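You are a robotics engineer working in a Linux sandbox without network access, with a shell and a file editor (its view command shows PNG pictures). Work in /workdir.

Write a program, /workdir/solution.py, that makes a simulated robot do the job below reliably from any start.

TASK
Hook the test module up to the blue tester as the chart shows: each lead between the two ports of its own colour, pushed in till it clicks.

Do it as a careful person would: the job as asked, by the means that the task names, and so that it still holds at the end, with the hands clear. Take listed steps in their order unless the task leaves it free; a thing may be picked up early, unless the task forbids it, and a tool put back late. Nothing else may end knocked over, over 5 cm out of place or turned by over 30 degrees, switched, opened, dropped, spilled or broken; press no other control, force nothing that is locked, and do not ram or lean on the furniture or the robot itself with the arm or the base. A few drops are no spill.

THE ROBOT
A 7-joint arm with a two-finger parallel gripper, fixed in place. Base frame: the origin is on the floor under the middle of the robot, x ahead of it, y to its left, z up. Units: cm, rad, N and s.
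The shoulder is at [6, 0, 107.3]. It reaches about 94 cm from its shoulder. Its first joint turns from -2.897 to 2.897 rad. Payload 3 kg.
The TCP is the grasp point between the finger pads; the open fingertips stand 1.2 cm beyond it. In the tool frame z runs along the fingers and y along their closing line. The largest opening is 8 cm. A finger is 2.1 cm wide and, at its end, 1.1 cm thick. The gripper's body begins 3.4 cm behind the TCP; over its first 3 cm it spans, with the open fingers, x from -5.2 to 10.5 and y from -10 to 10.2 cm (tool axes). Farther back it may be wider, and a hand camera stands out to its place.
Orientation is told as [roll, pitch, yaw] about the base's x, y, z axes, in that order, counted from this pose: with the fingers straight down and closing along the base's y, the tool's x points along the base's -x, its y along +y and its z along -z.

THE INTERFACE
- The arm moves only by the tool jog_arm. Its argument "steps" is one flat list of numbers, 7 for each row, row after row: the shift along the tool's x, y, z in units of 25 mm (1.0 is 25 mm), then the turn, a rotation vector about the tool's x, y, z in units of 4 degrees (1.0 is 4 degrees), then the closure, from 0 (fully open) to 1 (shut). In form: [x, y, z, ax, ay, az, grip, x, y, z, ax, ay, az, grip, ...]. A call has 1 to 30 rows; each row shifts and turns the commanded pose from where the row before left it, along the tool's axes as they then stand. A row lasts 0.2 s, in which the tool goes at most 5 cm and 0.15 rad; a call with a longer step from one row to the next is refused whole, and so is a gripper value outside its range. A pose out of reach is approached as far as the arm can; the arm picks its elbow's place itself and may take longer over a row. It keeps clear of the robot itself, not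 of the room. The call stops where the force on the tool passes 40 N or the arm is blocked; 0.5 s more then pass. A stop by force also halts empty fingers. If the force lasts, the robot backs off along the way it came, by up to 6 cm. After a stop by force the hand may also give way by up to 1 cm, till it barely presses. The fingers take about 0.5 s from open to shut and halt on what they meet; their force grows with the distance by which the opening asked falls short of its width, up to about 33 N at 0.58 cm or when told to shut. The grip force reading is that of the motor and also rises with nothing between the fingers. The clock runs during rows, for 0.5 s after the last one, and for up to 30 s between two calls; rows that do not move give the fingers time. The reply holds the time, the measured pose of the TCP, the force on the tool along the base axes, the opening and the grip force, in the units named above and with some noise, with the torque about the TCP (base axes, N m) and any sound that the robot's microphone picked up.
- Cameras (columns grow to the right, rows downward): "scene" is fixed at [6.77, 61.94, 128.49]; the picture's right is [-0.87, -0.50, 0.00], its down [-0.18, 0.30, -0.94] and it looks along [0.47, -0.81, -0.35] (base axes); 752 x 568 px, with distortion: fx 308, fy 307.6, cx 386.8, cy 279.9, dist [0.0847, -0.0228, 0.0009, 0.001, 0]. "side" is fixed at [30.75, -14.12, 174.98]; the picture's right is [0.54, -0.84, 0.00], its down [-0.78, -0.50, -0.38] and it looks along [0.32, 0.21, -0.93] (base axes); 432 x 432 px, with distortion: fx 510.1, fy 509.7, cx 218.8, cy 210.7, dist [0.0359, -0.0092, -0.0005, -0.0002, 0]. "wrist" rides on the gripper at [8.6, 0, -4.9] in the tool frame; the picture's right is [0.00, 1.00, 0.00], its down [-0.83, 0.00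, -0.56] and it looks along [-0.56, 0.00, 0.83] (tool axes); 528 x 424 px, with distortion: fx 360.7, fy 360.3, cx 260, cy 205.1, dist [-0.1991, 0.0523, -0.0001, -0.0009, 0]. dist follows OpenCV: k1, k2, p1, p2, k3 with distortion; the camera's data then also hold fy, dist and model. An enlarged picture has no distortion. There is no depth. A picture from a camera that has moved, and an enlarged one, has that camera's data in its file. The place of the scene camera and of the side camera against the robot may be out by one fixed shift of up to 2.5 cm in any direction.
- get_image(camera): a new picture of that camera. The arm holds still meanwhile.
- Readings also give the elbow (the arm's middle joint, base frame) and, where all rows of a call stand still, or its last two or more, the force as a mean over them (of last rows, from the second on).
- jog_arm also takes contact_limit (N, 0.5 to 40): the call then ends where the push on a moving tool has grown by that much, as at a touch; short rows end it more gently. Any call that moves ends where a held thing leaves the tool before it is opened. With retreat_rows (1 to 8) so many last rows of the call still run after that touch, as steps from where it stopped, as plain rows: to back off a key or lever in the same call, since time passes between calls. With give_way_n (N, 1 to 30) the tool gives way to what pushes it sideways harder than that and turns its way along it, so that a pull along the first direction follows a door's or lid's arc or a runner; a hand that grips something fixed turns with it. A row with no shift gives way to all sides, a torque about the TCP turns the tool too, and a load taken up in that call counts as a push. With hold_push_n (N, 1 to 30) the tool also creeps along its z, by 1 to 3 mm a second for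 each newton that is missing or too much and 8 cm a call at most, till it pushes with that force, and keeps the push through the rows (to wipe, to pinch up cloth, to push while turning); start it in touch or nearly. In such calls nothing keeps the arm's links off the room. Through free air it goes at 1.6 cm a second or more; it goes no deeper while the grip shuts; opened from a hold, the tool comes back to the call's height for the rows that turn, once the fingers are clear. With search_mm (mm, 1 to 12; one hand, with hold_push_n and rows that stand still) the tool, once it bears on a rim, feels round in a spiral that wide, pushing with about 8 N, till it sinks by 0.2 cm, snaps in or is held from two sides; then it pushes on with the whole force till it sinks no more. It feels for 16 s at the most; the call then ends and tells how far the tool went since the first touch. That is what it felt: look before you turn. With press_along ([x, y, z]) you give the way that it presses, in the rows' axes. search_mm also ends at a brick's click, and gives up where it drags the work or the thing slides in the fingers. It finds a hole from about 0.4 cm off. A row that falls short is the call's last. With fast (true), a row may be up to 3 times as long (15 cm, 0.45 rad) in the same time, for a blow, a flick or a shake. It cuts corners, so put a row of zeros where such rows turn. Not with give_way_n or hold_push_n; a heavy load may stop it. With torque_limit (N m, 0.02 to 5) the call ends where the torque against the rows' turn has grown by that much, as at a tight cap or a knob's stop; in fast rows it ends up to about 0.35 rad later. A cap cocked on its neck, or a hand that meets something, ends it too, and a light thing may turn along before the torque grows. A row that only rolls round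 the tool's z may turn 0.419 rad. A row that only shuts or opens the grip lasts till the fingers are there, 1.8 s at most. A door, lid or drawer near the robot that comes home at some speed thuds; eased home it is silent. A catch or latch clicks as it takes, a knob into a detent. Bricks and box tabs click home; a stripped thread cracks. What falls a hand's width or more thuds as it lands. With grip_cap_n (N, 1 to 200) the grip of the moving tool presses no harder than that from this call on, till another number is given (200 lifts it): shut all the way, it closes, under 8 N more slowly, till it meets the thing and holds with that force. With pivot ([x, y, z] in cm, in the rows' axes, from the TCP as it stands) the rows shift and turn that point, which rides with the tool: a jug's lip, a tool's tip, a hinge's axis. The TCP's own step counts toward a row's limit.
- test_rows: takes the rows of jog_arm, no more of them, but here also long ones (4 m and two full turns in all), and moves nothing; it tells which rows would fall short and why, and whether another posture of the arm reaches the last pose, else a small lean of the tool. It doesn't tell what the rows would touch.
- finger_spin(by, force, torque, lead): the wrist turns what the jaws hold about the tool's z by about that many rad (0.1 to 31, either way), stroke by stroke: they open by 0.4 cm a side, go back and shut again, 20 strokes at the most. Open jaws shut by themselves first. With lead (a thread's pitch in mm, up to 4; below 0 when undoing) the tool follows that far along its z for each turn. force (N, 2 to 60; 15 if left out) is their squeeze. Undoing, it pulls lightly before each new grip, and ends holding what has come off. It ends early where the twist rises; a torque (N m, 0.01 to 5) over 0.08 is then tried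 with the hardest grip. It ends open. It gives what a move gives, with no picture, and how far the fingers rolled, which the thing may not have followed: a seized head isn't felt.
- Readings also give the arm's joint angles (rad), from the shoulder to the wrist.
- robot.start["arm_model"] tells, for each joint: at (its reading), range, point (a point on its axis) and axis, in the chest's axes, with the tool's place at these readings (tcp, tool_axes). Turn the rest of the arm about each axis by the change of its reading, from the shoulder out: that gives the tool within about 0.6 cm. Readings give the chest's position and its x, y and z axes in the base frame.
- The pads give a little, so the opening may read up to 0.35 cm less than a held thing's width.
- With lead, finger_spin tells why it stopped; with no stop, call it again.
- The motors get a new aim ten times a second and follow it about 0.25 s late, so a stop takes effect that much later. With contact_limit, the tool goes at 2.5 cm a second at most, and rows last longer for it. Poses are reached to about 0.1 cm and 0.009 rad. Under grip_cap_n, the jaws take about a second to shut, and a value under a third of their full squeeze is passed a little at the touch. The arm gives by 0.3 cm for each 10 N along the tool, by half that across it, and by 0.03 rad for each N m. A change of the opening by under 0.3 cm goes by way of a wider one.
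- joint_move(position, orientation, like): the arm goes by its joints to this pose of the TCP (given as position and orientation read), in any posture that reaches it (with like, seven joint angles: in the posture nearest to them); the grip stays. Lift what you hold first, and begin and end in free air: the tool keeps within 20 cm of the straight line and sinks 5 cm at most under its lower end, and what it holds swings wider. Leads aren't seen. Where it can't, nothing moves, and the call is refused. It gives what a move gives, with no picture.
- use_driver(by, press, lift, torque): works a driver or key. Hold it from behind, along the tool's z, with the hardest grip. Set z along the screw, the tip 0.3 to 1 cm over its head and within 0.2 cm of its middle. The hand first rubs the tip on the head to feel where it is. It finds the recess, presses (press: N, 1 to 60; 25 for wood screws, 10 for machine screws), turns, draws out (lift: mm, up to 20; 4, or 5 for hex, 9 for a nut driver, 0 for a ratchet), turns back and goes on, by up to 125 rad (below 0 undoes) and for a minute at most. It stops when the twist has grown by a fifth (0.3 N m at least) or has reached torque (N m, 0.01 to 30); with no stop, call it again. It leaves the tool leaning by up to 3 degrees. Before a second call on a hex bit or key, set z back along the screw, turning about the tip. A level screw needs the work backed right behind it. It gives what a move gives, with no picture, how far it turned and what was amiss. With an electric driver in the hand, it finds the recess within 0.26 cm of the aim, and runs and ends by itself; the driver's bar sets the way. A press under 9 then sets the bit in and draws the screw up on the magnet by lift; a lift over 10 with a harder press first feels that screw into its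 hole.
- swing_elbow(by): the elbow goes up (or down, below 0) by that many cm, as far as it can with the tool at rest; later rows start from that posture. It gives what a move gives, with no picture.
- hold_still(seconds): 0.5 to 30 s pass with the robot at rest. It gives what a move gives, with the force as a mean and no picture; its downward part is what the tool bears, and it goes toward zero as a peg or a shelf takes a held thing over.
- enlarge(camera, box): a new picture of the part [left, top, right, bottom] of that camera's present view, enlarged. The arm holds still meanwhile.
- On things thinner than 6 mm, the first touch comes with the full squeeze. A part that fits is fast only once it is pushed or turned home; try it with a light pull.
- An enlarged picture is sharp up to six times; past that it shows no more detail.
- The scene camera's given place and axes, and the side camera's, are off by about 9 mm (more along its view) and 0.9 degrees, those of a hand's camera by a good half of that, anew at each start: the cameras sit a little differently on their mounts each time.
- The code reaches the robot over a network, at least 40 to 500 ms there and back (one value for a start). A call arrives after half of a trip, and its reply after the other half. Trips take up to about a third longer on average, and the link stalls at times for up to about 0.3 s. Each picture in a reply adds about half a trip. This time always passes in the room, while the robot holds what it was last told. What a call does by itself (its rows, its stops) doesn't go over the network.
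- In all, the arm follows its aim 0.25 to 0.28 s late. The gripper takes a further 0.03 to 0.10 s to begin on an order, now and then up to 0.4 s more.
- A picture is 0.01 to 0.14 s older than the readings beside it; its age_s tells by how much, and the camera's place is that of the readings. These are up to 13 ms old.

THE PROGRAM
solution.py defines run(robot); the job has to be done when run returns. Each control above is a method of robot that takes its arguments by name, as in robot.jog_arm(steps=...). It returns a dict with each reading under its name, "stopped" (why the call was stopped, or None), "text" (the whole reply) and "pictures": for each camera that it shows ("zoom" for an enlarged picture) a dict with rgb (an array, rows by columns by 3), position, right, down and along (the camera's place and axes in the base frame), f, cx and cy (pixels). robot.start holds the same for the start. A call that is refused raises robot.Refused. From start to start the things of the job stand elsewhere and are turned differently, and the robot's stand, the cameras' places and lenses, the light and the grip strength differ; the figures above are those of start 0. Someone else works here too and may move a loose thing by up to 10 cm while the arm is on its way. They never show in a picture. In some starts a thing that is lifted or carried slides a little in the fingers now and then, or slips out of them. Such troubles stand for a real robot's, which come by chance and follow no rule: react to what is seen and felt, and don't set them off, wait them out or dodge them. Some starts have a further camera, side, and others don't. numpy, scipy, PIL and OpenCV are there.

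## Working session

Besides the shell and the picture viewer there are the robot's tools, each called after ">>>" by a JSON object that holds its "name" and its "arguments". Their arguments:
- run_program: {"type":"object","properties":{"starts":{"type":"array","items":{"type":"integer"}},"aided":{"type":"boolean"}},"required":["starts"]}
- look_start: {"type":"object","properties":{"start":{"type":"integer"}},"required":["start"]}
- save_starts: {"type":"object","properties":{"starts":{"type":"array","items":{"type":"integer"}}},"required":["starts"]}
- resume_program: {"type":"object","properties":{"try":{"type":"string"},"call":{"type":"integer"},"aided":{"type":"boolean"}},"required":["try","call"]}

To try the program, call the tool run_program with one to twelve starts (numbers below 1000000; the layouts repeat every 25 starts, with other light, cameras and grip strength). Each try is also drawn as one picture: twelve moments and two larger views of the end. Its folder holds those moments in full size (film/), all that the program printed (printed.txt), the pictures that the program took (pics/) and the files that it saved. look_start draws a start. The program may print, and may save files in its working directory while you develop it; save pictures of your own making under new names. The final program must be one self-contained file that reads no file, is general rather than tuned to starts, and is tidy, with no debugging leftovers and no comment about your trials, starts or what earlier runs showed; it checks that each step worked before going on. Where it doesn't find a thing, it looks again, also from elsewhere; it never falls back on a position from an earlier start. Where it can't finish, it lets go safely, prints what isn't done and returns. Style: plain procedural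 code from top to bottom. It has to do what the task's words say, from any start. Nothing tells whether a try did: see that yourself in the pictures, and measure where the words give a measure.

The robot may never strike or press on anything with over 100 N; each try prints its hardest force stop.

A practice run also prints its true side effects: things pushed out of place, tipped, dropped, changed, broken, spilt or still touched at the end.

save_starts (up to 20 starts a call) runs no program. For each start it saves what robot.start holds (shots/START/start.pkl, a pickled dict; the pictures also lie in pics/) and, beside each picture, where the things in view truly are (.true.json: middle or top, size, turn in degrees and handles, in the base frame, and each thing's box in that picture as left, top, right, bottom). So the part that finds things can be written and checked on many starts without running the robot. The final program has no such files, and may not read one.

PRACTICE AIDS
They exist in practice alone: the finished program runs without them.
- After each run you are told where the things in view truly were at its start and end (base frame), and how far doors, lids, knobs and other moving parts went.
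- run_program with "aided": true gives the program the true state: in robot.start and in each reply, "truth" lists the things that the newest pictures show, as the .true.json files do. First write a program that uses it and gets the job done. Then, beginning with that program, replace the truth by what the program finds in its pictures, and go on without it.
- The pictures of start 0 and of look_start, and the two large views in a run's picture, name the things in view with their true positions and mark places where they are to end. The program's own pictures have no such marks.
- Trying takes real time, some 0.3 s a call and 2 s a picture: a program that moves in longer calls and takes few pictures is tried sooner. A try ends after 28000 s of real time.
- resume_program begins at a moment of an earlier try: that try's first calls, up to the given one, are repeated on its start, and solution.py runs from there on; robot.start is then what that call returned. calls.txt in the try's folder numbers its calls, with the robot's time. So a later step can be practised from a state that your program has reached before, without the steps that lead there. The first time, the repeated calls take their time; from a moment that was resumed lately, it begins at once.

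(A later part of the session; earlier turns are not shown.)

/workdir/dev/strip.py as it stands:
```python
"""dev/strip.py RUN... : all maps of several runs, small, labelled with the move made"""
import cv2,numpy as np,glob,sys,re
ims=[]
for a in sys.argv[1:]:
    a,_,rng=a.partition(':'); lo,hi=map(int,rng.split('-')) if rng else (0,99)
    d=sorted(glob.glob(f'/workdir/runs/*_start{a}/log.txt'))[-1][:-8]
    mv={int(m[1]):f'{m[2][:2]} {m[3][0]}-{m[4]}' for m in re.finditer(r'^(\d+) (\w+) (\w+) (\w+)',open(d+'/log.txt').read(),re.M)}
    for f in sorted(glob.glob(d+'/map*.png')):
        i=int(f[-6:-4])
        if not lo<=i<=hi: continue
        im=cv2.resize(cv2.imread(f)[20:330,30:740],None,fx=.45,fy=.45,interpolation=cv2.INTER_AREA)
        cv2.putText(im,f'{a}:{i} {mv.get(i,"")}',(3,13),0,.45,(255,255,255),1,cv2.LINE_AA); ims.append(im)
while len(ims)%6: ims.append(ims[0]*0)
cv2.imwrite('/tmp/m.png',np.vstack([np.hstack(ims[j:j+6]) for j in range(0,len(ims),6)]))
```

```bash
cd /workdir; cat /tmp/g.py /tmp/ed.py; cat runs/021_start515/log.txt | cut -c1-220; python dev/strip.py 515
```

```text
import sys,time; sys.path.insert(0,'dev'); sys.path.insert(0,'/tmp')
from util import *; import sol as S; from sol import *
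ims=[]
L=[a.split(':') for a in sys.argv[1:]]
for d,step in L:
    d='runs/'+d.replace('-','_start'); job=load_state(S,d,int(step)); t=time.time()
    m=next_move(job); im=S.drawmap(job); H,W=job.map['red'].shape
    px=lambda p:(lambda a:(int(W-1-a[0]-60),int(H-1-a[1]-30)))(map_cells(job,p))
    if m:
        a,g=m; print(d[5:],step,a.__name__,g.plug.port,f'{time.time()-t:.1f}s',end=' ')
        ps=[(g.position,g.axes)] if hasattr(g,'position') else []
        if hasattr(g,'grip'): print(g.grip.part,round(g.grip.behind),g.grip.turn,g.grip.tilt,g.opening,end='')
        print()
        if a is shift:
            r=plan_rest(job,g); ps.append((r.position,r.axes)); cv2.arrowedLine(im,px(r.middle-2.8*ahead(r.heading)),px(r.middle+2.8*ahead(r.heading)),(255,0,255),3,tipLength=.3)
        ps+=getattr(g,'poses',[])[::2]
        for k,(p,ax) in enumerate(ps):
            cv2.line(im,px(p-10*ax[:,1]),px(p+10*ax[:,1]),(255,255,0) if k==0 else (200,200,200),1); cv2.line(im,px(p),px(p+8*ax[:,0]),(255,255,0) if k==0 else (200,200,200),1)
        cv2.putText(im,a.__name__,(5,60),0,.8,(255,255,255),2)
    im=cv2.resize(im[:320,30:730],None,fx=.8,fy=.8,interpolation=cv2.INTER_AREA); cv2.putText(im,d[5:]+' '+step+' '+(a.__name__ if m else ''),(5,20),0,.6,(255,255,255),1); ims.append(im)
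while len(ims)%3: ims.append(ims[0]*0)
cv2.imwrite('/tmp/m.png',np.vstack([np.hstack(ims[j:j+3]) for j in range(0,len(ims),3)]))
import re
def sub(path, old, new, count=1):
    s=open(path).read()
    assert s.count(old)>=1, (path, old[:70])
    assert count!=1 or s.count(old)==1, ('many', old[:70])
    open(path,'w').write(s.replace(old,new))
def func(path, name, new):
    s=open(path).read()
    m=re.search(rf'^def {name}\(.*?(?=^\n\n(?:def |# -----|@|class )|\Z)', s, re.S|re.M)
    assert m, name
    open(path,'w').write(s[:m.start()]+new.strip('\n')+'\n'+s[m.end():])
P1,P2,P3,P9=[f'/workdir/dev/p{i}.py' for i in (1,2,3,9)]
DBG calib [17, 14] 0.1 [(array([57.77, 42.98, 78.81]), np.float64(37.98)), (array([38.12, 69.96, 78.82]), np.float64(50.0))]
   pl m-blue 0.0+0.3
0 plug_in module blue t 53.6 8 / 8
  look q0.92 d[-0.05  0.06 -0.01] h1.2 r-0.1
  look q1.00 d[ 0.2   0.04 -0.07] h1.4 r-3.7
  grip 1.53 [ 0.08 -0.06  0.05] F[-0.5, 0.5, 0.4] c0.3 body1 turn 0 tilt 30.0 op 3.5 cov False
  seating lean -27 room 0.78
  carry h0.0 True None 1.53 F[-0.4, 0.6, 1.1] q[ 1.9  1.  -0.9  1.9  0.3  0.2  0.2]
  push False 0.65:6 0.57:8 0.53:10 0.26:8 snaps 1
   sh t-blue -3.0+5.5   ra t-blue -2.5+3.0   sh t-red -1.5+2.4   sh t-yellow -1.5+0.8   ra t-red -1.0+5.1   ra t-yellow -1.0+0.9
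1 shift tester yellow t 124.1 7 / 7
  look q1.00 d[ 0.04  0.01 -0.  ] h0.5 r-0.0
  look q1.00 d[ 0.08  0.01 -0.04] h0.0 r-1.3
  grip 1.57 [ 0.07  0.04 -0.06] F[0.3, 0.4, -0.1] c0.5 body-1 turn -15 tilt 4.0 op 4.1 cov False
  carry h0.0 False stopped in row 4: the force on the tool changed by as much a 1.57 F[0.7, 0.3, -1.2] q[ 0.4  0.6 -0.   1.9 -0.1  0.6  1.5]
  carry h0.0 False stopped in row 1: the force on the tool changed by as much a 1.57 F[-0.3, -1.9, -0.2] q[ 0.4  0.6 -0.   2.  -0.1  0.6  1.5]
   sh t-blue -3.0+5.8   ra t-blue -2.5+4.2   sh t-red -1.5+2.3   ra t-red -1.0+5.3   ra t-yellow -1.0+0.9
2 rake tester yellow t 173.9 7 / 7
  rake down [ 0.14 -0.01  0.04] False 5 [-5. -4.  0.]
  rake end [-0.02  0.07  0.15] False [0.0, -0.2, 0.2]
   sh t-blue -3.0+5.9   ra t-blue -2.5+1.7   sh t-red -1.5+2.5   ra t-red -1.0+4.3
3 rake tester blue t 211.4 7 / 7
  rake down [-0.17 -0.09  0.2 ] False 23 [-3. -3. -0.]
  rake end [-0.33 -0.01  0.24] False [-0.7, 0.1, 0.5]
   pl m-yellow 0.0+0.0
4 plug_in module yellow t 246.5 7 / 7
  look q1.00 d[-0.09  0.05 -0.  ] h-0.3 r-0.1
  look q1.00 d[ 0.01  0.05 -0.03] h-0.4 r-2.1
  grip 1.57 [ 0.08 -0.02 -0.  ] F[-0.7, 0.0, 0.1] c0.0 body1 turn 0 tilt 20.0 op 3.5 cov False
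  carry h0.0 True None 1.57 F[-0.4, -0.5, -0.1] q[ 1.6  0.8 -0.5  1.7  0.6  0.4 -0.1]
  push False 0.62:5 0.57:7 0.47:10 0.24:8 0.08:8 snaps 1
   pl m-black 0.0+0.5
5 plug_in module black t 308.3 6 / 6
  look q0.89 d[-0.04  0.06  0.  ] h1.3 r-0.0
  look q0.87 d[ 0.01  0.07 -0.01] h0.8 r-1.4
  grip 1.91 [-0.01  0.01 -0.03] F[-0.4, 0.4, -0.4] c0.4 body1 turn 0 tilt 20.0 op 2.9 cov False
  carry h0.0 True None 1.91 F[0.7, 1.3, -0.5] q[ 1.6  0.8 -0.4  1.7  0.5  0.4  0.1]
  push False 0.66:5 0.63:5 0.49:12 0.43:13 0.38:16 0.18:13 0.07:12 snaps 1
   pl m-red 0.0+0.0
6 plug_in module red t 371.0 5 / 5
  look q1.00 d[ 0.09  0.04 -0.01] h1.3 r-0.1
  look q1.00 d[ 0.16  0.04 -0.04] h1.3 r-1.3
  grip 1.92 [ 0.02 -0.   -0.  ] F[0.0, 0.2, -0.1] c0.0 body1 turn 0 tilt 20.0 op 3.8 cov False
  carry h0.0 True None 1.92 F[0.0, -0.4, -0.5] q[ 1.7  0.9 -0.4  1.5  0.4  0.5  0.3]
  push False 0.73:4 0.66:5 0.59:7 0.47:11 0.43:13 0.37:15 0.13:11 snaps 1
   sh t-red 0.0+2.4   ra t-red 0.5+4.7   sh t-blue 1.5+4.8   ra t-blue 2.2+3.9
7 shift tester red t 436.3 4 / 4
  look q1.00 d[-0.01 -0.   -0.01] h-0.7 r-0.1
  look q0.95 d[-0.04 -0.03  0.04] h0.7 r-2.1
  grip 3.33 [ 0.08 -0.1  -0.07] F[0.9, 0.1, -0.3] c1.8 body0 turn 45 tilt 27.0 op 6.7 cov False
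   ra t-red 0.5+4.9   sh t-blue 1.5+4.8   sh t-red 2.0+4.9   ra t-blue 2.2+3.6   sh t-yellow 3.2+0.9
8 shift tester yellow t 478.5 4 / 4
  look q1.00 d[-0.    0.04 -0.  ] h0.3 r-0.0
  look q1.00 d[ 0.03  0.05 -0.01] h0.1 r-1.4
  touch [-0.01  0.03  1.72] [-1.2, -2.0, 0.9] 0 4.0 3.5
   ra t-red 0.5+4.7   sh t-blue 1.5+4.8   sh t-red 2.0+4.9   ra t-blue 2.2+3.9
9 rake tester red t 518.7 4 / 4
  rake down [-0.2  -0.08 -0.07] False 14 [-2. -2. -0.]
  rake end [-0.16  0.02 -0.13] False [0.2, -0.3, 0.7]
   sh t-blue 1.5+4.9   sh t-red 2.0+2.1   ra t-blue 2.2+3.5   ra t-red 2.5+3.8
10 shift tester red t 552.0 4 / 4
  look q1.00 d[ 0.01  0.04 -0.01] h-0.9 r-0.1
  look q0.95 d[0.02 0.04 0.02] h0.5 r-3.6
  grip 1.95 [ 0.   -0.05  0.02] F[-0.3, -0.1, 0.7] c1.6 body0 turn 30 tilt 27.0 op 5.3 cov False
  carry h11.0 True None 1.95 F[0.1, 0.0, -0.2] q[ 0.6  0.4  0.1  2.1 -0.5  0.2  0.6]
   pl t-red 0.0+1.8   sh t-blue 1.5+3.8
11 plug_in tester red t 599.6 4 / 4
  look q1.00 d[-0.01  0.05 -0.  ] h0.4 r-0.1
  look q1.00 d[ 0.04  0.05 -0.02] h0.1 r-1.4
  grip 1.95 [ 0.09  0.05 -0.04] F[0.0, 0.6, -0.1] c1.8 body1 turn 0 tilt 30.0 op 3.8 cov False
  carry h0.0 True None 1.94 F[-0.3, 0.9, -0.9] q[ 1.1  0.6 -0.3  2.2 -0.4 -0.1  0.7]
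  push True 0.94:-2 0.93:3 0.87:4 0.70:4 0.65:7 0.55:9 0.50:11 0.40:16 0.22:13 -0.03:13 snaps 1
   sh t-blue -3.0+inf   ra t-blue -2.4+inf   pl t-black 9.0+0.0
12 plug_in tester black t 663.9 3 / 3
  look q1.00 d[0.1  0.05 0.  ] h0.7 r-0.1
  look q1.00 d[0.11 0.04 0.01] h0.8 r-2.0
  grip 1.91 [ 0.02 -0.06 -0.03] F[0.9, 0.3, 0.1] c0.0 body1 turn 0 tilt 30.0 op 3.8 cov False
  carry h0.0 True None 1.91 F[-0.6, -0.1, -0.2] q[ 1.   0.6 -0.2  2.2 -0.2 -0.2  0.4]
  push False 0.62:4 0.54:6 0.50:9 0.49:10 0.38:14 0.14:12 -0.04:13 snaps 1
   sh t-blue 0.0+inf   ra t-blue 0.6+inf   pl t-yellow 19.0+1.3
13 plug_in tester yellow t 729.2 2 / 2
  look q1.00 d[ 0.02  0.   -0.01] h0.3 r-0.1
  look q1.00 d[ 0.09  0.02 -0.02] h0.6 r-2.3
  grip 1.58 [0.05 0.02 0.06] F[-1.1, 0.6, 0.4] c1.3 body1 turn 16 tilt 30.0 op 4.2 cov False
  carry h0.0 True None 1.58 F[-0.7, -0.1, 0.2] q[ 0.3  0.6  0.1  2.1 -0.8 -0.1  0.5]
  push False 0.79:6 0.69:8 0.64:10 0.43:8 0.28:8 snaps 1
   sh t-blue 0.0+inf   ra t-blue 0.5+inf
Not done (no loose plug can be found and reached). Not plugged in: blue in the tester.
```

View /tmp/m.png

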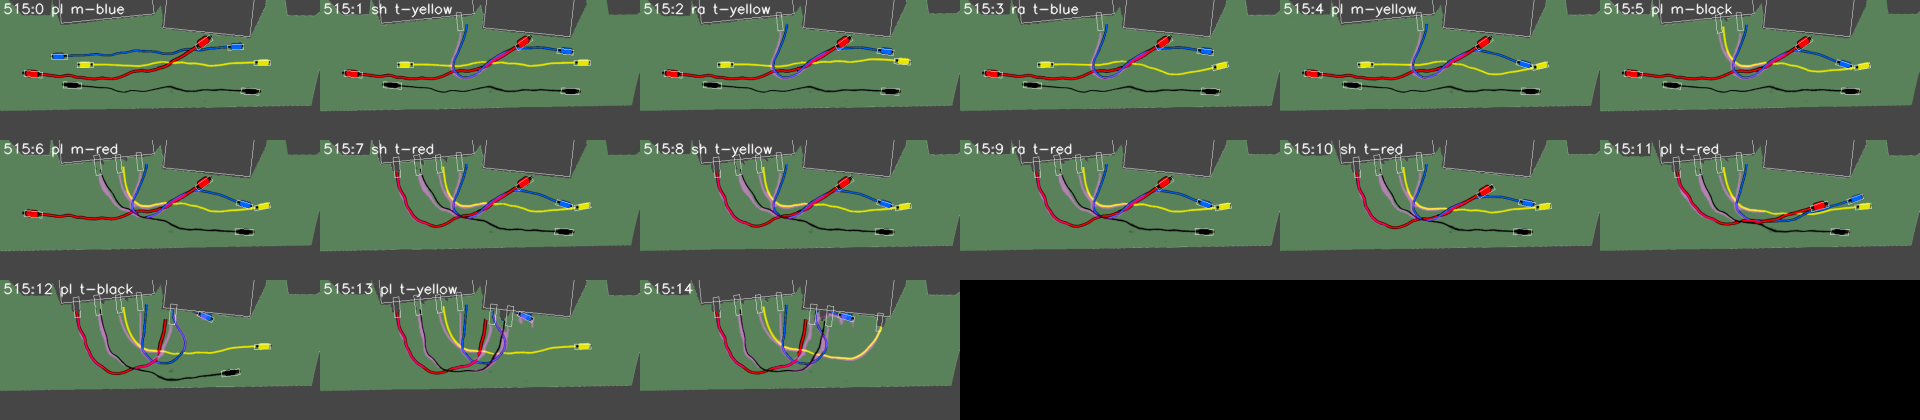

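```bash
cd /workdir; cat runs/021_start513/log.txt | cut -c1-200 | grep -v '^  look' | head -130; python dev/strip.py 513
```

```text
DBG calib [13, 14] 0.179 [(array([23.43, 62.8 , 78.85]), np.float64(50.44)), (array([51.44, 41.96, 78.83]), np.float64(49.23))]
   sh t-blue 1.5+10.5   sh m-red 1.5+2.9   sh t-yellow 1.5+5.4   ra t-blue 2.0+1.4   ra m-red 2.0+3.1   ra t-yellow 2.0+2.4   sh m-yellow 3.0+3.2
0 rake tester blue t 51.6 8 / 8
  rake down [-0.1  -0.02 -0.06] False 14 [-4. -5. -0.]
  rake end [-0.07 -0.05 -0.14] False [0.8, 0.5, -0.1]
   sh t-yellow 1.5+4.5   sh m-red 1.5+3.0   ra t-yellow 2.0+2.0   ra m-red 2.0+2.9   sh t-blue 3.0+3.8   sh m-yellow 3.0+3.2   ra m-yellow 3.5+7.4
1 rake tester yellow t 92.5 8 / 8
  rake down [-0.12 -0.   -0.08] False 14 [-1. -3. -0.]
  rake end [-0.2   0.04  0.  ] False [-1.0, 0.0, -0.3]
   sh m-red 1.5+2.9   sh t-yellow 1.5+4.2   ra m-red 2.0+3.0   sh m-yellow 3.0+3.2   sh t-blue 3.0+3.8   ra m-yellow 3.5+7.3   ra t-yellow 4.0+2.4
2 shift module red t 135.5 8 / 8
  grip 0.51 [-0.05  0.01  0.03] F[-0.4, 0.9, -0.4] c2.9 lead16 turn -15 tilt 4.0 op 3.3 cov False
  carry h0.0 True None 0.51 F[-0.2, 0.4, -0.9] q[ 1.3  0.3  0.2  2.3 -0.   0.5 -0.8]
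   sh t-yellow 1.5+4.2   sh t-blue 3.0+2.9   ra t-yellow 4.0+2.2
3 shift tester yellow t 194.6 8 / 8
  grip 1.54 [-0.  -0.   0.1] F[0.3, -0.3, 3.5] c2.0 body0 turn 45 tilt 27.0 op 6.3 cov False
  SHORT [-3.3 -0.8  0. ] 0.56 [-0.602  1.719  1.431  2.393 -2.182  1.827  2.073]
  carry again [43. 34. 80.] None
  SHORT [-3.4 -0.7 -0.1] 0.56 [-0.606  1.716  1.433  2.395 -2.18   1.826  2.072]
  carry h0.0 False None 1.53 F[0.9, -0.4, 0.4] q[-0.6  1.7  1.4  2.4 -2.2  1.8  2.1]
  carry h0.0 True None 1.53 F[0.0, -0.6, -0.9] q[-0.7  1.4  1.4  2.3 -2.1  1.3  1.5]
   sh m-yellow 1.5+12.0   ra m-yellow 2.0+4.7
4 rake module yellow t 249.7 8 / 8
  rake down [0.04 0.08 0.06] False 31 [-2. -3. -0.]
  rake end [0.02 0.02 0.  ] False [-0.3, 0.1, 0.5]
   sh m-yellow 1.5+5.7   ra m-yellow 4.0+4.1
5 shift module yellow t 282.4 8 / 8
  grip 0.29 [-0.03  0.01  0.03] F[0.6, -0.3, 0.1] c5.7 lead10 turn -60 tilt 17.0 op 7.2 cov False
  carry h0.0 True None 0.23 F[0.0, -0.4, -0.3] q[ 0.7  0.5  0.7  2.4 -0.5  0.2 -0.4]
   sh m-yellow -2.0+1.7
6 shift module yellow t 330.7 8 / 8
  grip 1.57 [-0.06  0.06  0.05] F[-0.1, 0.0, -1.2] c0.1 body0 turn 0 tilt 4.0 op 3.5 cov False
  carry h0.0 True None 1.57 F[-1.2, 0.1, 0.4] q[ 1.7  0.5 -0.   2.2  0.1  0.4 -0.7]
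   sh t-blue 3.0+3.0   sh t-yellow 3.5+4.8   ra t-yellow 4.0+2.1
7 shift tester blue t 374.7 8 / 8
  grip 1.52 [-0.01 -0.    0.13] F[0.6, -0.1, -0.2] c2.3 body0 turn 0 tilt 4.0 op 3.5 cov False
  carry h0.0 True None 1.52 F[0.1, 0.4, 0.6] q[ 1.4  0.4 -0.6  2.5  0.4  0.4  1.3]
   sh m-yellow 0.0+1.6
8 shift module yellow t 423.2 8 / 8
  grip 1.56 [ 0.1  -0.06 -0.  ] F[-0.2, 0.5, 0.7] c0.1 body0 turn 0 tilt 4.0 op 3.5 cov False
  carry h0.0 True None 1.56 F[0.4, -0.1, 0.2] q[ 1.7  0.5 -0.1  2.2  0.2  0.4 -0.8]
   sh m-yellow 2.0+1.5
9 shift module yellow t 467.4 8 / 8
  grip 1.55 [0.08 0.01 0.05] F[-0.3, 0.1, -0.6] c0.1 body0 turn 0 tilt 4.0 op 3.5 cov False
  carry h0.0 True None 1.55 F[-0.2, 0.0, -1.5] q[ 1.6  0.4 -0.   2.3  0.2  0.4 -0.8]
   pl m-blue 0.0+8.3   sh m-blue 2.0+9.1   sh m-black 3.0+0.7   sh m-red 3.5+3.9
10 shift module black t 537.1 7 / 8
  grip 1.9 [ 0.05 -0.03  0.02] F[-0.4, 0.1, 0.3] c0.3 body0 turn 0 tilt 4.0 op 3.8 cov False
  carry h0.0 True None 1.9 F[-0.3, 0.5, -0.2] q[ 1.6  0.6  0.   2.   0.   0.5 -0.7]
   pl m-blue 0.0+7.9   sh m-blue 2.0+8.7   sh m-red 3.5+3.0   ra m-red 4.0+1.4   sh m-yellow 4.0+10.5   ra m-blue 4.5+2.3
11 rake module red t 602.2 7 / 8
  rake down [0.01 0.05 0.11] False 5 [-2. -2.  0.]
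  rake end [0.11 0.14 0.12] False [0.2, -1.0, 0.2]
   pl m-blue 0.0+0.0
12 plug_in module blue t 657.4 7 / 8
  grip 1.53 [ 0.04 -0.07  0.04] F[0.1, -0.8, -0.8] c0.0 body1 turn 0 tilt 20.0 op 3.5 cov False
  carry h0.0 True None 1.53 F[0.2, 0.3, -0.7] q[ 1.6  0.5 -0.4  2.3  0.5  0.1 -0. ]
  push False 0.68:4 0.61:5 0.47:8 0.33:8 0.16:8 snaps 1
   sh m-yellow 0.0+8.3   ra m-yellow 1.5+6.3   sh t-red 1.5+5.8   sh t-black 1.5+10.5   sh t-yellow 2.5+5.2   sh t-blue 2.5+11.9   ra t-red 4.0+0.3   ra t-black 4.0+inf
13 rake tester red t 744.9 6 / 7
  rake down [ 0.22  0.06 -0.07] False 5 [-2. -2.  0.]
  rake end [ 0.25  0.04 -0.1 ] False [-0.8, 0.4, -0.2]
   sh m-yellow 0.0+8.1   ra m-yellow 1.5+6.2   sh t-red 1.5+5.2   sh t-black 1.5+10.4   sh t-yellow 2.5+5.1   sh t-blue 2.5+11.6   ra t-black 4.0+inf   ra t-yellow 5.0+5.2   ra t-blue 5.0+6.6   pl t-r
14 shift tester red t 802.8 6 / 7
  grip 1.91 [-0.1  -0.01  0.06] F[-0.3, 0.5, 0.6] c4.8 body0 turn 0 tilt 4.0 op 3.8 cov False
  carry h0.0 True None 1.91 F[0.4, -0.6, -1.0] q[ 0.4  0.4 -0.   2.3 -0.2  0.3  1.1]
   sh m-yellow 0.0+8.4   ra m-yellow 1.5+6.2   sh t-black 1.5+10.8   ra t-black 2.0+inf   sh t-yellow 2.5+4.9   sh t-blue 2.5+17.0   sh t-red 3.5+6.1   ra t-yellow 5.0+4.9   ra t-blue 5.0+7.0   pl t-r
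15 rake tester red t 873.6 6 / 7
  rake down [0.06 0.17 0.02] False 5 [-2. -2.  0.]
  rake end [0.04 0.15 0.06] False [0.0, 0.2, 0.3]
   sh m-yellow 0.0+8.5   ra m-yellow 1.5+6.2   sh t-black 1.5+10.8   sh t-yellow 2.5+4.9   sh t-blue 2.5+16.0   sh t-red 3.5+5.8   ra t-black 4.0+inf   ra t-yellow 5.0+5.1   ra t-blue 5.0+6.7   pl t-r
16 shift tester yellow t 934.1 6 / 7
  grip 1.54 [-0.02  0.04 -0.05] F[-0.4, 0.0, -0.6] c2.5 body0 turn 0 tilt 4.0 op 2.6 cov False
  carry h0.0 True None 1.54 F[0.2, -0.5, -0.2] q[ 0.9  0.4 -0.1  2.4 -0.1  0.3  0.7]
   sh m-yellow 0.0+7.9   ra m-yellow 1.5+6.4   sh t-black 1.5+9.4   sh t-blue 2.5+10.0   sh t-red 3.5+3.4   ra t-black 4.0+inf   sh t-yellow 4.5+4.4   ra t-yellow 5.0+3.1   ra t-blue 5.0+2.9   pl t-re
17 shift tester red t 1007.1 6 / 7
  grip 1.92 [ 0.01 -0.04 -0.04] F[0.2, -0.3, 0.0] c3.1 body0 turn 0 tilt 4.0 op 3.8 cov False
  carry h0.0 True None 1.92 F[-0.1, -0.8, -0.7] q[ 0.4  0.4  0.1  2.3 -0.2  0.3  0.8]
   sh m-yellow 0.0+7.0   ra m-yellow 1.5+6.7   sh t-black 1.5+10.1   sh t-blue 2.5+10.9   ra t-yellow 3.0+3.1   ra t-black 4.0+inf   sh t-yellow 4.5+4.4   ra t-blue 5.0+3.1   sh t-red 5.5+3.9
18 rake tester yellow t 1080.5 6 / 7
  rake down [0.05 0.03 0.06] False 5 [-3.  1.  0.]
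  rake end [ 0.19 -0.05  0.14] False [0.3, 0.4, 0.2]
   sh m-yellow 0.0+6.7   ra m-yellow 1.5+6.5   sh t-black 1.5+10.4   sh t-blue 2.5+10.8   ra t-black 4.0+inf   sh t-yellow 4.5+4.5   ra t-yellow 5.0+3.0   ra t-blue 5.0+3.2   sh t-red 5.5+3.8
19 shift module yellow t 1140.9 6 / 7
  grip 0.26 [-0.04 -0.02 -0.01] F[0.7, -0.2, -0.3] c6.7 lead14 turn 0 tilt 4.0 op 2.7 cov False
  carry h0.0 True None 0.26 F[0.0, -0.3, 0.1] q[ 1.   0.2 -0.1  2.5  0.2  0.5 -1.8]
   sh t-blue -0.5+4.6   ra m-yellow 1.5+4.9   sh t-black 1.5+10.1   sh m-yellow 2.0+5.7   ra t-black 4.0+inf
20 shift tester blue t 1217.1 6 / 7
  grip 1.53 [0.05 0.03 0.06] F[-0.7, -0.7, -0.9] c3.5 body0 turn 15 tilt 4.0 op 4.1 cov False
  carry h0.0 True None 1.53 F[0.0, 0.0, 0.4] q[ 0.9  0.4 -0.4  2.5  0.3  0.3  1.1]
   pl t-red 6.0+0.0
21 plug_in tester red t 1296.8 5 / 7
  grip 1.9 [-0.02 -0.04 -0.06] F[-0.8, 0.0, 0.3] c0.0 body1 turn 0 tilt 30.0 op 3.8 cov False
  carry h0.0 True None 1.9 F[-0.5, 0.0, -0.3] q[ 1.2  0.5 -0.4  2.4 -0.5 -0.3  0.6]
  push False 0.66:3 0.53:4 0.48:8 0.43:10 0.36:11 0.29:13 0.07:11 -0.07:12 snaps 1
   pl t-black 6.0+5.1   sh t-black 8.0+4.2   sh t-blue 9.0+0.1
22 shift tester blue t 1388.4 4 / 6
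  grip 1.53 [ 0.    0.02 -0.  ] F[0.7, -0.2, 0.5] c0.1 body0 turn 0 tilt 4.0 op 3.5 cov False
  carry h0.0 True None 1.53 F[-0.3, 0.0, -0.8] q[ 0.5  0.4 -0.1  2.3 -0.1  0.4  1.3]
   pl t-black 6.0+1.1
23 plug_in tester black t 1456.1 4 / 6
   pl t-black 8.0+3.6   sh t-black 8.0+0.1
24 shift tester black t 1506.1 4 / 6
  grip 1.9 [ 0.   -0.01  0.04] F[-0.6, 0.3, -1.8] c0.1 body0 turn 0 tilt 4.0 op 3.8 cov False
  carry h0.0 True None 1.9 F[0.0, -1.0, -1.1] q[ 0.5  0.3  0.   2.6 -0.3  0.2  1.3]
   pl t-black 8.0+0.0
25 plug_in tester black t 1575.2 4 / 6
  grip 1.91 [ 0.07  0.06 -0.06] F[0.6, 0.7, -0.8] c0.0 body1 turn 0 tilt 30.0 op 3.8 cov False
  carry h0.0 True None 1.91 F[0.2, -0.3, -0.3] q[ 0.8  0.5 -0.   2.4 -0.1 -0.3  0.1]
  push False 0.61:4 0.46:5 0.40:8 0.31:10 0.24:14 0.22:15 -0.07:12 snaps 1
   pl t-blue 6.0+0.0
26 plug_in tester blue t 1663.6 3 / 5
  grip 1.55 [ 0.07  0.01 -0.05] F[0.2, -0.8, -0.3] c0.0 body1 turn 0 tilt 30.0 op 3.5 cov False
  carry h0.0 True None 1.55 F[-0.2, -0.2, -0.1] q[ 0.6  0.5  0.1  2.4 -0.3 -0.3  0.1]
  push False 0.60:3 0.50:3 0.41:7 0.38:8 0.14:8 -0.06:8 snaps 1
   pl m-black 10.0+1.4
27 plug_in module black t 1752.8 2 / 4
  grip 1.93 [ 0.01 -0.02  0.04] F[1.4, -0.6, 0.6] c0.8 body1 turn 0 tilt 20.0 op 2.9 cov False
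  carry h0.0 True None 1.92 F[1.3, -0.2, -1.6] q[ 1.9  0.6 -0.5  2.1  0.3  0.2  0.3]
  push False 0.68:4 0.59:7 0.54:9 0.48:12 0.42:13 0.19:12 0.03:12 snaps 1
   pl m-red 10.0+0.0
28 plug_in module red t 1840.9 1 / 3
  grip 1.91 [ 0.05  0.08 -0.08] F[0.4, -0.2, 0.6] c0.0 body1 turn 0 tilt 20.0 op 3.8 cov False
  carry h0.0 True None 1.91 F[0.4, -0.5, 0.3] q[ 2.   0.7 -0.5  2.   0.2  0.3  0.5]
  push False 0.57:4 0.49:7 0.43:10 0.39:12 0.33:14 0.32:16 -0.07:12 snaps 1

Not done (no loose plug can be found and reached). Not plugged in: yellow in the module, yellow in the tester.
```

View /tmp/m.png

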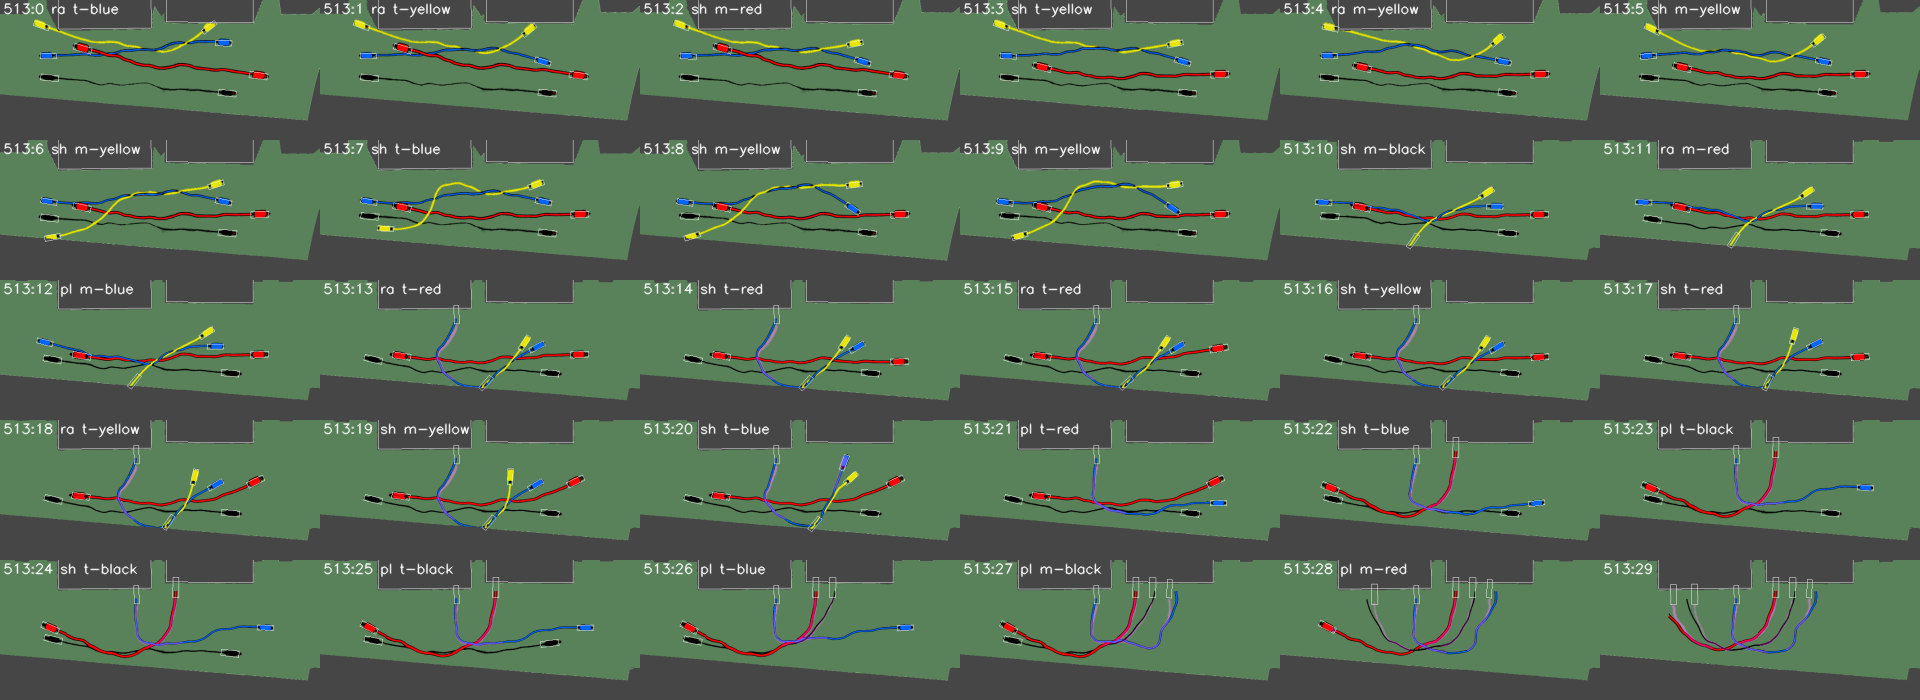

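```bash
cd /workdir; cat runs/021_start516/log.txt | cut -c1-170 | grep -v '^  look' | head -150; python dev/strip.py 516
```

```text
DBG calib [17, 14] 0.135 [(array([ 67.27, -12.91,  78.82]), np.float64(-8.5)), (array([71.54, 18.64, 78.82]), np.float64(9.09))]
   sh m-blue 0.0+8.2   ra m-blue 0.5+0.9
0 rake module blue t 49.3 8 / 8
  rake down [-0.04  0.07  0.25] False 23 [-6. -1. -0.]
  rake end [-0.01  0.08  0.23] False [0.5, -0.5, -0.7]
   sh m-yellow 1.5+6.0   ra m-yellow 2.0+2.1
1 rake module yellow t 80.4 8 / 8
  rake down [ 0.14  0.05 -0.03] False 5 [-3.  1.  0.]
  rake end [ 0.11  0.05 -0.06] False [-0.2, -0.4, 1.4]
   sh m-yellow 1.5+3.3   ra m-yellow 4.0+2.5
2 shift module yellow t 111.2 8 / 8
  grip 0.8 [0.01 0.01 0.  ] F[-2.3, -0.7, 0.3] c2.6 boot3 turn -15 tilt 17.0 op 3.4 cov False
  carry h0.0 True None 0.77 F[-0.6, 0.2, -0.3] q[-0.5  0.6  0.6  2.3 -0.1  0.4 -1.4]
   pl m-blue 0.0+inf   sh m-red 1.5+0.5
3 shift module red t 156.4 8 / 8
  grip 1.9 [ 0.03  0.02 -0.09] F[-0.1, 0.0, -0.1] c0.1 body0 turn 0 tilt 4.0 op 3.8 cov False
  carry h0.0 True None 1.9 F[-1.2, -0.2, -0.8] q[ 0.7  0.7  0.1  1.8  0.   0.6 -0.8]
   pl m-blue 0.0+inf   sh m-blue 2.0+6.0   sh m-yellow 3.5+2.5   ra m-yellow 6.0+1.2
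4 shift module yellow t 198.0 8 / 8
  grip 1.56 [ 0.03  0.   -0.07] F[0.1, 0.7, 1.2] c2.4 body0 turn -15 tilt 17.0 op 4.1 cov False
  carry h0.0 True None 1.56 F[-0.9, 0.2, 0.6] q[ 0.1  0.5  0.2  2.3  0.5  0.3 -1.7]
   sh m-blue 0.0+2.2
5 shift module blue t 242.4 8 / 8
  grip 1.58 [-0.02 -0.01  0.07] F[-0.6, -0.8, 0.5] c1.5 body0 turn 210 tilt 17.0 op 5.0 cov False
  carry h0.0 True None 1.58 F[-0.1, 0.2, -0.5] q[ 1.1  0.7 -0.6  2.   0.2  0.8  2.1]
   pl m-blue 0.0+0.4
6 plug_in module blue t 288.8 8 / 8
  grip 1.55 [0.02 0.06 0.01] F[0.5, -0.5, -0.5] c0.4 body1 turn 0 tilt 30.0 op 2.6 cov False
  seating lean -33 room 0.76
  carry h0.0 True None 1.55 F[0.0, 1.2, 0.2] q[ 1.2  0.9 -0.9  2.2  0.2 -0.1  0.1]
  push False 0.64:6 0.59:8 0.52:11 0.23:8 snaps 1
   pl m-yellow 0.0+0.7
7 plug_in module yellow t 355.6 7 / 7
  grip 1.54 [0.14 0.05 0.01] F[-0.4, -0.3, -1.0] c0.0 body1 turn 0 tilt 20.0 op 3.5 cov False
  carry h0.0 True None 1.55 F[0.1, -0.4, 0.2] q[ 0.5  0.6 -0.2  2.1  0.5  0.2 -0.3]
  push False 0.70:4 0.56:2 0.46:5 0.39:8 0.21:10 0.10:8 -0.12:8 snaps 1
   pl m-black 0.0+1.2
8 plug_in module black t 418.8 6 / 6
  grip 2.0 [ 0.02 -0.11  0.51] F[0.6, -0.3, 8.6] c1.2 body1 turn 0 tilt 20.0 op 3.8 cov False
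  carry h0.0 True None 1.92 F[-0.9, 0.2, 0.0] q[ 0.8  0.6 -0.4  2.1  0.6  0.2 -0.2]
  push True 1.57:2 M[-0.01 -0.02  0.02]  search [-0.39 -0.07  0.38] op 1.89 0.39:7 0.39:11 0.35:15 0.26:17 0.04:13 -0.03:15 snaps 1
   pl m-red 0.0+1.3
9 plug_in module red t 492.0 5 / 5
  grip 1.91 [0.07 0.03 0.04] F[0.7, -0.1, 0.8] c1.3 body1 turn -16 tilt 20.0 op 4.5 cov False
  carry h0.0 True None 1.91 F[0.3, 0.7, 0.4] q[ 0.9  0.6 -0.4  2.   0.4  0.2  0. ]
  push False 0.73:6 0.64:7 0.62:9 0.55:13 0.49:15 0.16:12 snaps 1
   pl t-red 0.0+0.7
10 plug_in tester red t 560.7 4 / 4
  grip 1.95 [-0.   -0.02  0.  ] F[-0.1, -0.4, 0.8] c0.1 body1 turn 0 tilt 30.0 op 3.8 cov False
  carry h0.0 True None 1.92 F[-0.3, 0.5, -0.3] q[ 0.1  0.5 -0.   2.3  0.6 -0.2 -0.3]
  push True 1.32:2 1.31:7 1.31:10 1.31:13 1.29:20 M[-0.04 -0.03 -0.03]  search [-0.14  0.05 -0.3 ] op 1.94 0.14:5 0.14:11 0.14:10 0.09:15 0.05:16 0.01:21 -0.25:21 -0.29:2
 snaps 0
  failed at [ 0.1   0.06 -0.03] None 1.94
  carry h0.0 True None 1.94 F[-0.4, 0.1, 0.3] q[ 1.3  1.2 -1.3  2.2  0.8  1.1  1.6]
   sh t-blue 1.5+3.7   sh t-yellow 1.5+0.6   sh t-black 1.5+1.9   pl t-red 2.0+2.4   sh t-red 2.0+2.8   ra t-blue 2.0+4.8   ra t-black 2.0+1.2
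11 shift tester yellow t 645.1 4 / 4
  grip 1.54 [-0.05  0.02 -0.  ] F[-0.2, 0.0, 0.7] c0.1 body0 turn 0 tilt 4.0 op 3.5 cov False
  carry h0.0 True None 1.54 F[0.2, -0.3, 0.1] q[-0.5  0.3 -0.   2.5 -0.2  0.3  1.2]
   sh t-blue 1.5+4.2   sh t-black 1.5+2.1   pl t-red 2.0+1.5   sh t-red 2.0+1.8   ra t-blue 2.0+5.2   ra t-black 2.0+1.5
12 rake tester black t 691.7 4 / 4
  rake down [0.05 0.07 0.12] True 5 [-4.  1.  0.]
  rake end [0.13 0.1  0.11] False [1.3, 0.2, 2.7]
   sh t-blue 1.5+7.9   sh t-black 1.5+1.0   pl t-red 2.0+2.0   sh t-red 2.0+2.2   ra t-blue 2.0+2.4
13 shift tester black t 722.4 4 / 4
  grip 1.93 [ 0.01 -0.06  0.01] F[0.3, 0.1, -0.4] c0.1 body0 turn 0 tilt 4.0 op 3.8 cov False
  carry h0.0 True None 1.93 F[0.4, -0.3, -1.1] q[-0.2  0.4 -0.   2.3 -0.2  0.3  1.1]
   pl t-red 2.0+4.9   sh t-red 2.0+4.1   sh t-yellow 3.5+3.9   sh t-black 3.5+0.5
14 shift tester black t 771.9 4 / 4
  grip 1.93 [ 0.05 -0.06 -0.03] F[0.0, -0.6, -0.3] c0.1 body0 turn 0 tilt 4.0 op 3.8 cov False
  carry h0.0 True None 1.93 F[-0.3, -0.8, 0.2] q[ 0.   0.4 -0.2  2.4  0.1  0.4  1.3]
   sh t-red 0.0+4.1   ra t-red 0.5+inf   sh t-yellow 3.5+5.4   ra t-yellow 4.0+6.2
15 shift tester red t 812.8 4 / 4
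  touch [-0.1  -0.11  0.32] [-0.7, 0.2, 2.3] 0 4.0 3.8
   ra t-red 0.5+inf   sh t-red 2.0+4.3   sh t-yellow 3.5+4.5   ra t-yellow 4.0+6.1   sh t-black 5.5+0.5
16 shift tester black t 844.5 4 / 4
  grip 1.91 [ 0.06 -0.04 -0.01] F[-0.1, 0.2, -0.7] c0.1 body0 turn 0 tilt 4.0 op 3.8 cov False
  carry h0.0 True None 1.91 F[-0.1, -0.3, -0.6] q[ 0.   0.4 -0.2  2.4  0.1  0.3  1.3]
   ra t-red 0.5+inf   sh t-red 2.0+4.7   sh t-yellow 3.5+4.6   ra t-yellow 4.0+6.3   ra t-black 6.0+3.1
17 shift tester red t 888.6 4 / 4
  touch [0.01 0.03 0.34] [-1.2, 0.4, 3.5] -15 4.0 4.4
   ra t-red 0.5+inf   sh t-yellow 3.5+4.6   sh t-red 4.0+4.7   ra t-yellow 4.0+6.2   ra t-black 6.0+3.2   sh t-black 7.5+0.5
18 shift tester black t 921.1 4 / 4
  grip 1.93 [ 0.    0.02 -0.02] F[1.1, -0.3, -0.5] c0.1 body0 turn 0 tilt 4.0 op 3.8 cov False
  carry h0.0 True None 1.93 F[-0.9, 0.0, -0.4] q[ 0.   0.4 -0.2  2.4  0.   0.4  1.3]
   sh t-blue 1.5+3.0   pl t-red 2.0+5.4   ra t-blue 2.0+1.0
19 rake tester blue t 965.9 4 / 4
  rake down [ 0.09 -0.16  5.88] True 14 [-8. -3. -0.]
   sh t-blue 1.5+3.0   pl t-red 2.0+5.4   sh t-yellow 3.5+4.4   ra t-yellow 4.0+6.1   ra t-blue 4.0+1.2
20 shift tester blue t 989.7 4 / 4
  grip 1.54 [ 0.1  -0.06 -0.01] F[-0.2, 0.9, 0.0] c1.8 body0 turn 150 tilt 17.0 op 5.0 cov False
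  carry h0.0 True None 1.54 F[0.3, -0.4, -0.8] q[-0.7  0.5  0.   2.2  0.5  0.7 -2.3]
   pl t-red 2.0+5.4   sh t-blue 3.5+3.7   sh t-yellow 3.5+5.4   ra t-yellow 4.0+7.9   ra t-red 4.5+inf   sh t-red 6.0+4.8   ra t-blue 6.0+1.5   ra t-black 6.0+3.2
21 shift tester blue t 1038.8 4 / 4
  grip 1.55 [-0.01 -0.03 -0.07] F[0.1, -0.4, 0.0] c2.5 body0 turn 0 tilt 4.0 op 3.5 cov False
  carry h0.0 True None 1.55 F[0.2, 0.2, -0.7] q[-0.4  0.4 -0.   2.4 -0.2  0.4  1.7]
   ra t-red 0.5+inf   sh t-yellow 3.5+5.4   sh t-red 4.0+3.2   ra t-yellow 4.0+7.6   sh t-blue 5.5+1.2   ra t-blue 6.0+1.1   ra t-black 6.0+2.2
22 shift tester blue t 1088.9 4 / 4
  grip 1.53 [-0.    0.02  0.04] F[1.0, 0.1, 0.8] c0.2 body0 turn 0 tilt 4.0 op 3.5 cov False
  carry h0.0 True None 1.53 F[0.6, 0.3, 0.8] q[-0.5  0.5 -0.1  2.3 -0.   0.4  1.3]
   ra t-red 0.5+inf   sh t-yellow 3.5+6.5   sh t-red 4.0+3.7   ra t-yellow 4.0+7.8   ra t-blue 6.0+1.5   ra t-black 6.0+1.9   sh t-blue 7.5+0.9
23 rake tester blue t 1137.0 4 / 4
  rake down [ 0.16 -0.08  0.01] False 5 [-3.  0.  0.]
  rake end [ 0.1  -0.13  0.08] False [0.6, 1.3, 0.0]
   ra t-red 0.5+inf   sh t-yellow 3.5+5.8   sh t-red 4.0+3.6   ra t-yellow 4.0+7.7   ra t-black 6.0+1.9   sh t-blue 7.5+3.8
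24 shift tester red t 1168.5 4 / 4
  grip 1.9 [ 0.06  0.05 -0.01] F[-0.8, 0.0, -0.5] c3.5 body-1 turn 0 tilt 17.0 op 2.9 cov False
  carry h0.0 True None 1.9 F[0.0, -0.7, 0.7] q[ 0.1  0.4 -0.2  2.3 -0.7  0.2  1.4]
   ra t-red 0.5+4.7
25 rake tester red t 1213.8 4 / 4
  rake down [ 0.14 -0.27 -0.07] False 5 [-2. -3.  0.]
  rake end [ 0.2  -0.37 -0.06] False [-0.7, -0.8, -0.3]
   ra t-red 2.5+4.9   sh t-red 6.0+6.1   ra t-black 6.0+1.6
26 rake tester red t 1238.9 4 / 4
  rake down [ 0.07 -0.21  0.07] False 5 [-3. -1.  0.]
  rake end [ 0.06 -0.12 -0.02] False [0.3, -0.1, 0.4]
   pl t-red 2.0+7.7   ra t-black 6.0+1.6
27 rake tester black t 1268.5 4 / 4
  STOP {'contact_limit': 5.0} stopped in row 29: the force on the tool passed its limit at 40 N (the readings are from after the stop); the commanded pose is now the meas
  rake down [ 0.13 -0.07  0.7 ] True 5 [-3. -1.  0.]
   pl t-red 2.0+8.5   sh t-red 8.0+7.8   ra t-black 8.0+1.6   ra t-red 8.5+5.5   sh t-black 9.5+7.1
28 rake tester black t 1295.0 4 / 4
  rake down [-0.05  0.05  0.24] False 5 [-3. -1.  0.]
  rake end [ 0.04 -0.05  0.21] False [-0.1, -0.1, 0.7]
   pl t-red 2.0+10.3   sh t-red 8.0+9.6   ra t-red 8.5+6.2   sh t-black 9.5+7.3   ra t-black 10.0+2.1   pl t-black 10.0+6.7
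29 rake tester black t 1324.7 4 / 4
  rake down [ 0.07  0.17 -0.07] False 5 [-3. -1.  0.]
  rake end [-0.02  0.11 -0.08] False [0.0, -0.6, -0.5]
   pl t-red 2.0+11.5   sh t-yellow 5.0+6.1   ra t-yellow 5.5+8.0   sh t-red 8.0+10.4   ra t-red 8.5+6.3   sh t-blue 9.0+1.7   sh t-black 9.5+8.5   ra t-blue 9.5+7.0   pl 
30 shift tester blue t 1356.7 4 / 4
  grip 1.57 [ 0.01 -0.01 -0.07] F[0.7, 0.3, -0.2] c0.3 body0 turn 0 tilt 4.0 op 3.5 cov False
  carry h0.0 True None 1.57 F[-0.5, 0.3, -0.1] q[-0.5  0.4 -0.   2.3 -0.1  0.4  1.4]
   pl t-red 2.0+11.8   sh t-yellow 5.0+5.4   ra t-yellow 5.5+8.7   sh t-red 8.0+10.6   ra t-blue 8.0+3.4   ra t-red 8.5+7.5   sh t-blue 9.5+1.8   sh t-black 9.5+14.5   pl
31 shift tester yellow t 1404.6 4 / 4
  grip 1.56 [-0.04 -0.11  0.03] F[0.3, 0.5, -0.8] c3.3 body-1 turn 0 tilt 4.0 op 3.5 cov False
  carry h0.0 True None 1.56 F[0.5, -0.2, -0.2] q[-0.3  0.4 -0.   2.3 -0.1  0.3  1. ]
   pl t-red 2.0+16.7   ra t-yellow 4.0+5.0   sh t-yellow 5.5+3.5   sh t-red 8.0+16.3   ra t-blue 8.0+3.1   ra t-red 8.5+inf
32 rake tester yellow t 1457.2 4 / 4
  rake down [-0.18 -0.02 -0.07] False 5 [-2. -3.  0.]
  rake end [-0.06 -0.04 -0.07] False [-0.3, 0.3, 1.8]
   pl t-red 2.0+16.1   sh t-yellow 5.5+3.8   ra t-yellow 6.0+6.4   sh t-red 8.0+15.9   ra t-blue 8.0+3.0   ra t-red 8.5+inf
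33 shift tester yellow t 1487.1 4 / 4
  grip 1.55 [ 0.05  0.05 -0.04] F[0.5, 0.5, 0.3] c2.0 body0 turn 0 tilt 4.0 op 2.6 cov False
  carry h0.0 True None 1.55 F[-0.6, -1.2, 0.5] q[-0.1  0.4 -0.2  2.4 -0.   0.4  1.4]
   pl t-red 2.0+15.5   ra t-yellow 6.0+3.1   sh t-yellow 7.5+3.5   sh t-red 8.0+15.4   ra t-blue 8.0+2.9   ra t-red 8.5+inf
34 rake tester yellow t 1535.0 4 / 4
  rake down [0.21 0.03 0.21] False 5 [-2. -3.  0.]
  rake end [0.21 0.03 0.14] False [-0.1, -0.4, 0.4]
   pl t-red 2.0+16.8   sh t-yellow 7.5+3.7   sh t-red 8.0+16.5   ra t-blue 8.0+3.0   ra t-yellow 8.0+4.0   ra t-red 8.5+inf   sh t-blue 9.5+2.1   sh t-black 9.5+6.2   pl 
35 rake tester blue t 1567.4 4 / 4
  rake down [ 0.02 -0.02  0.03] False 5 [-3.  0.  0.]
```

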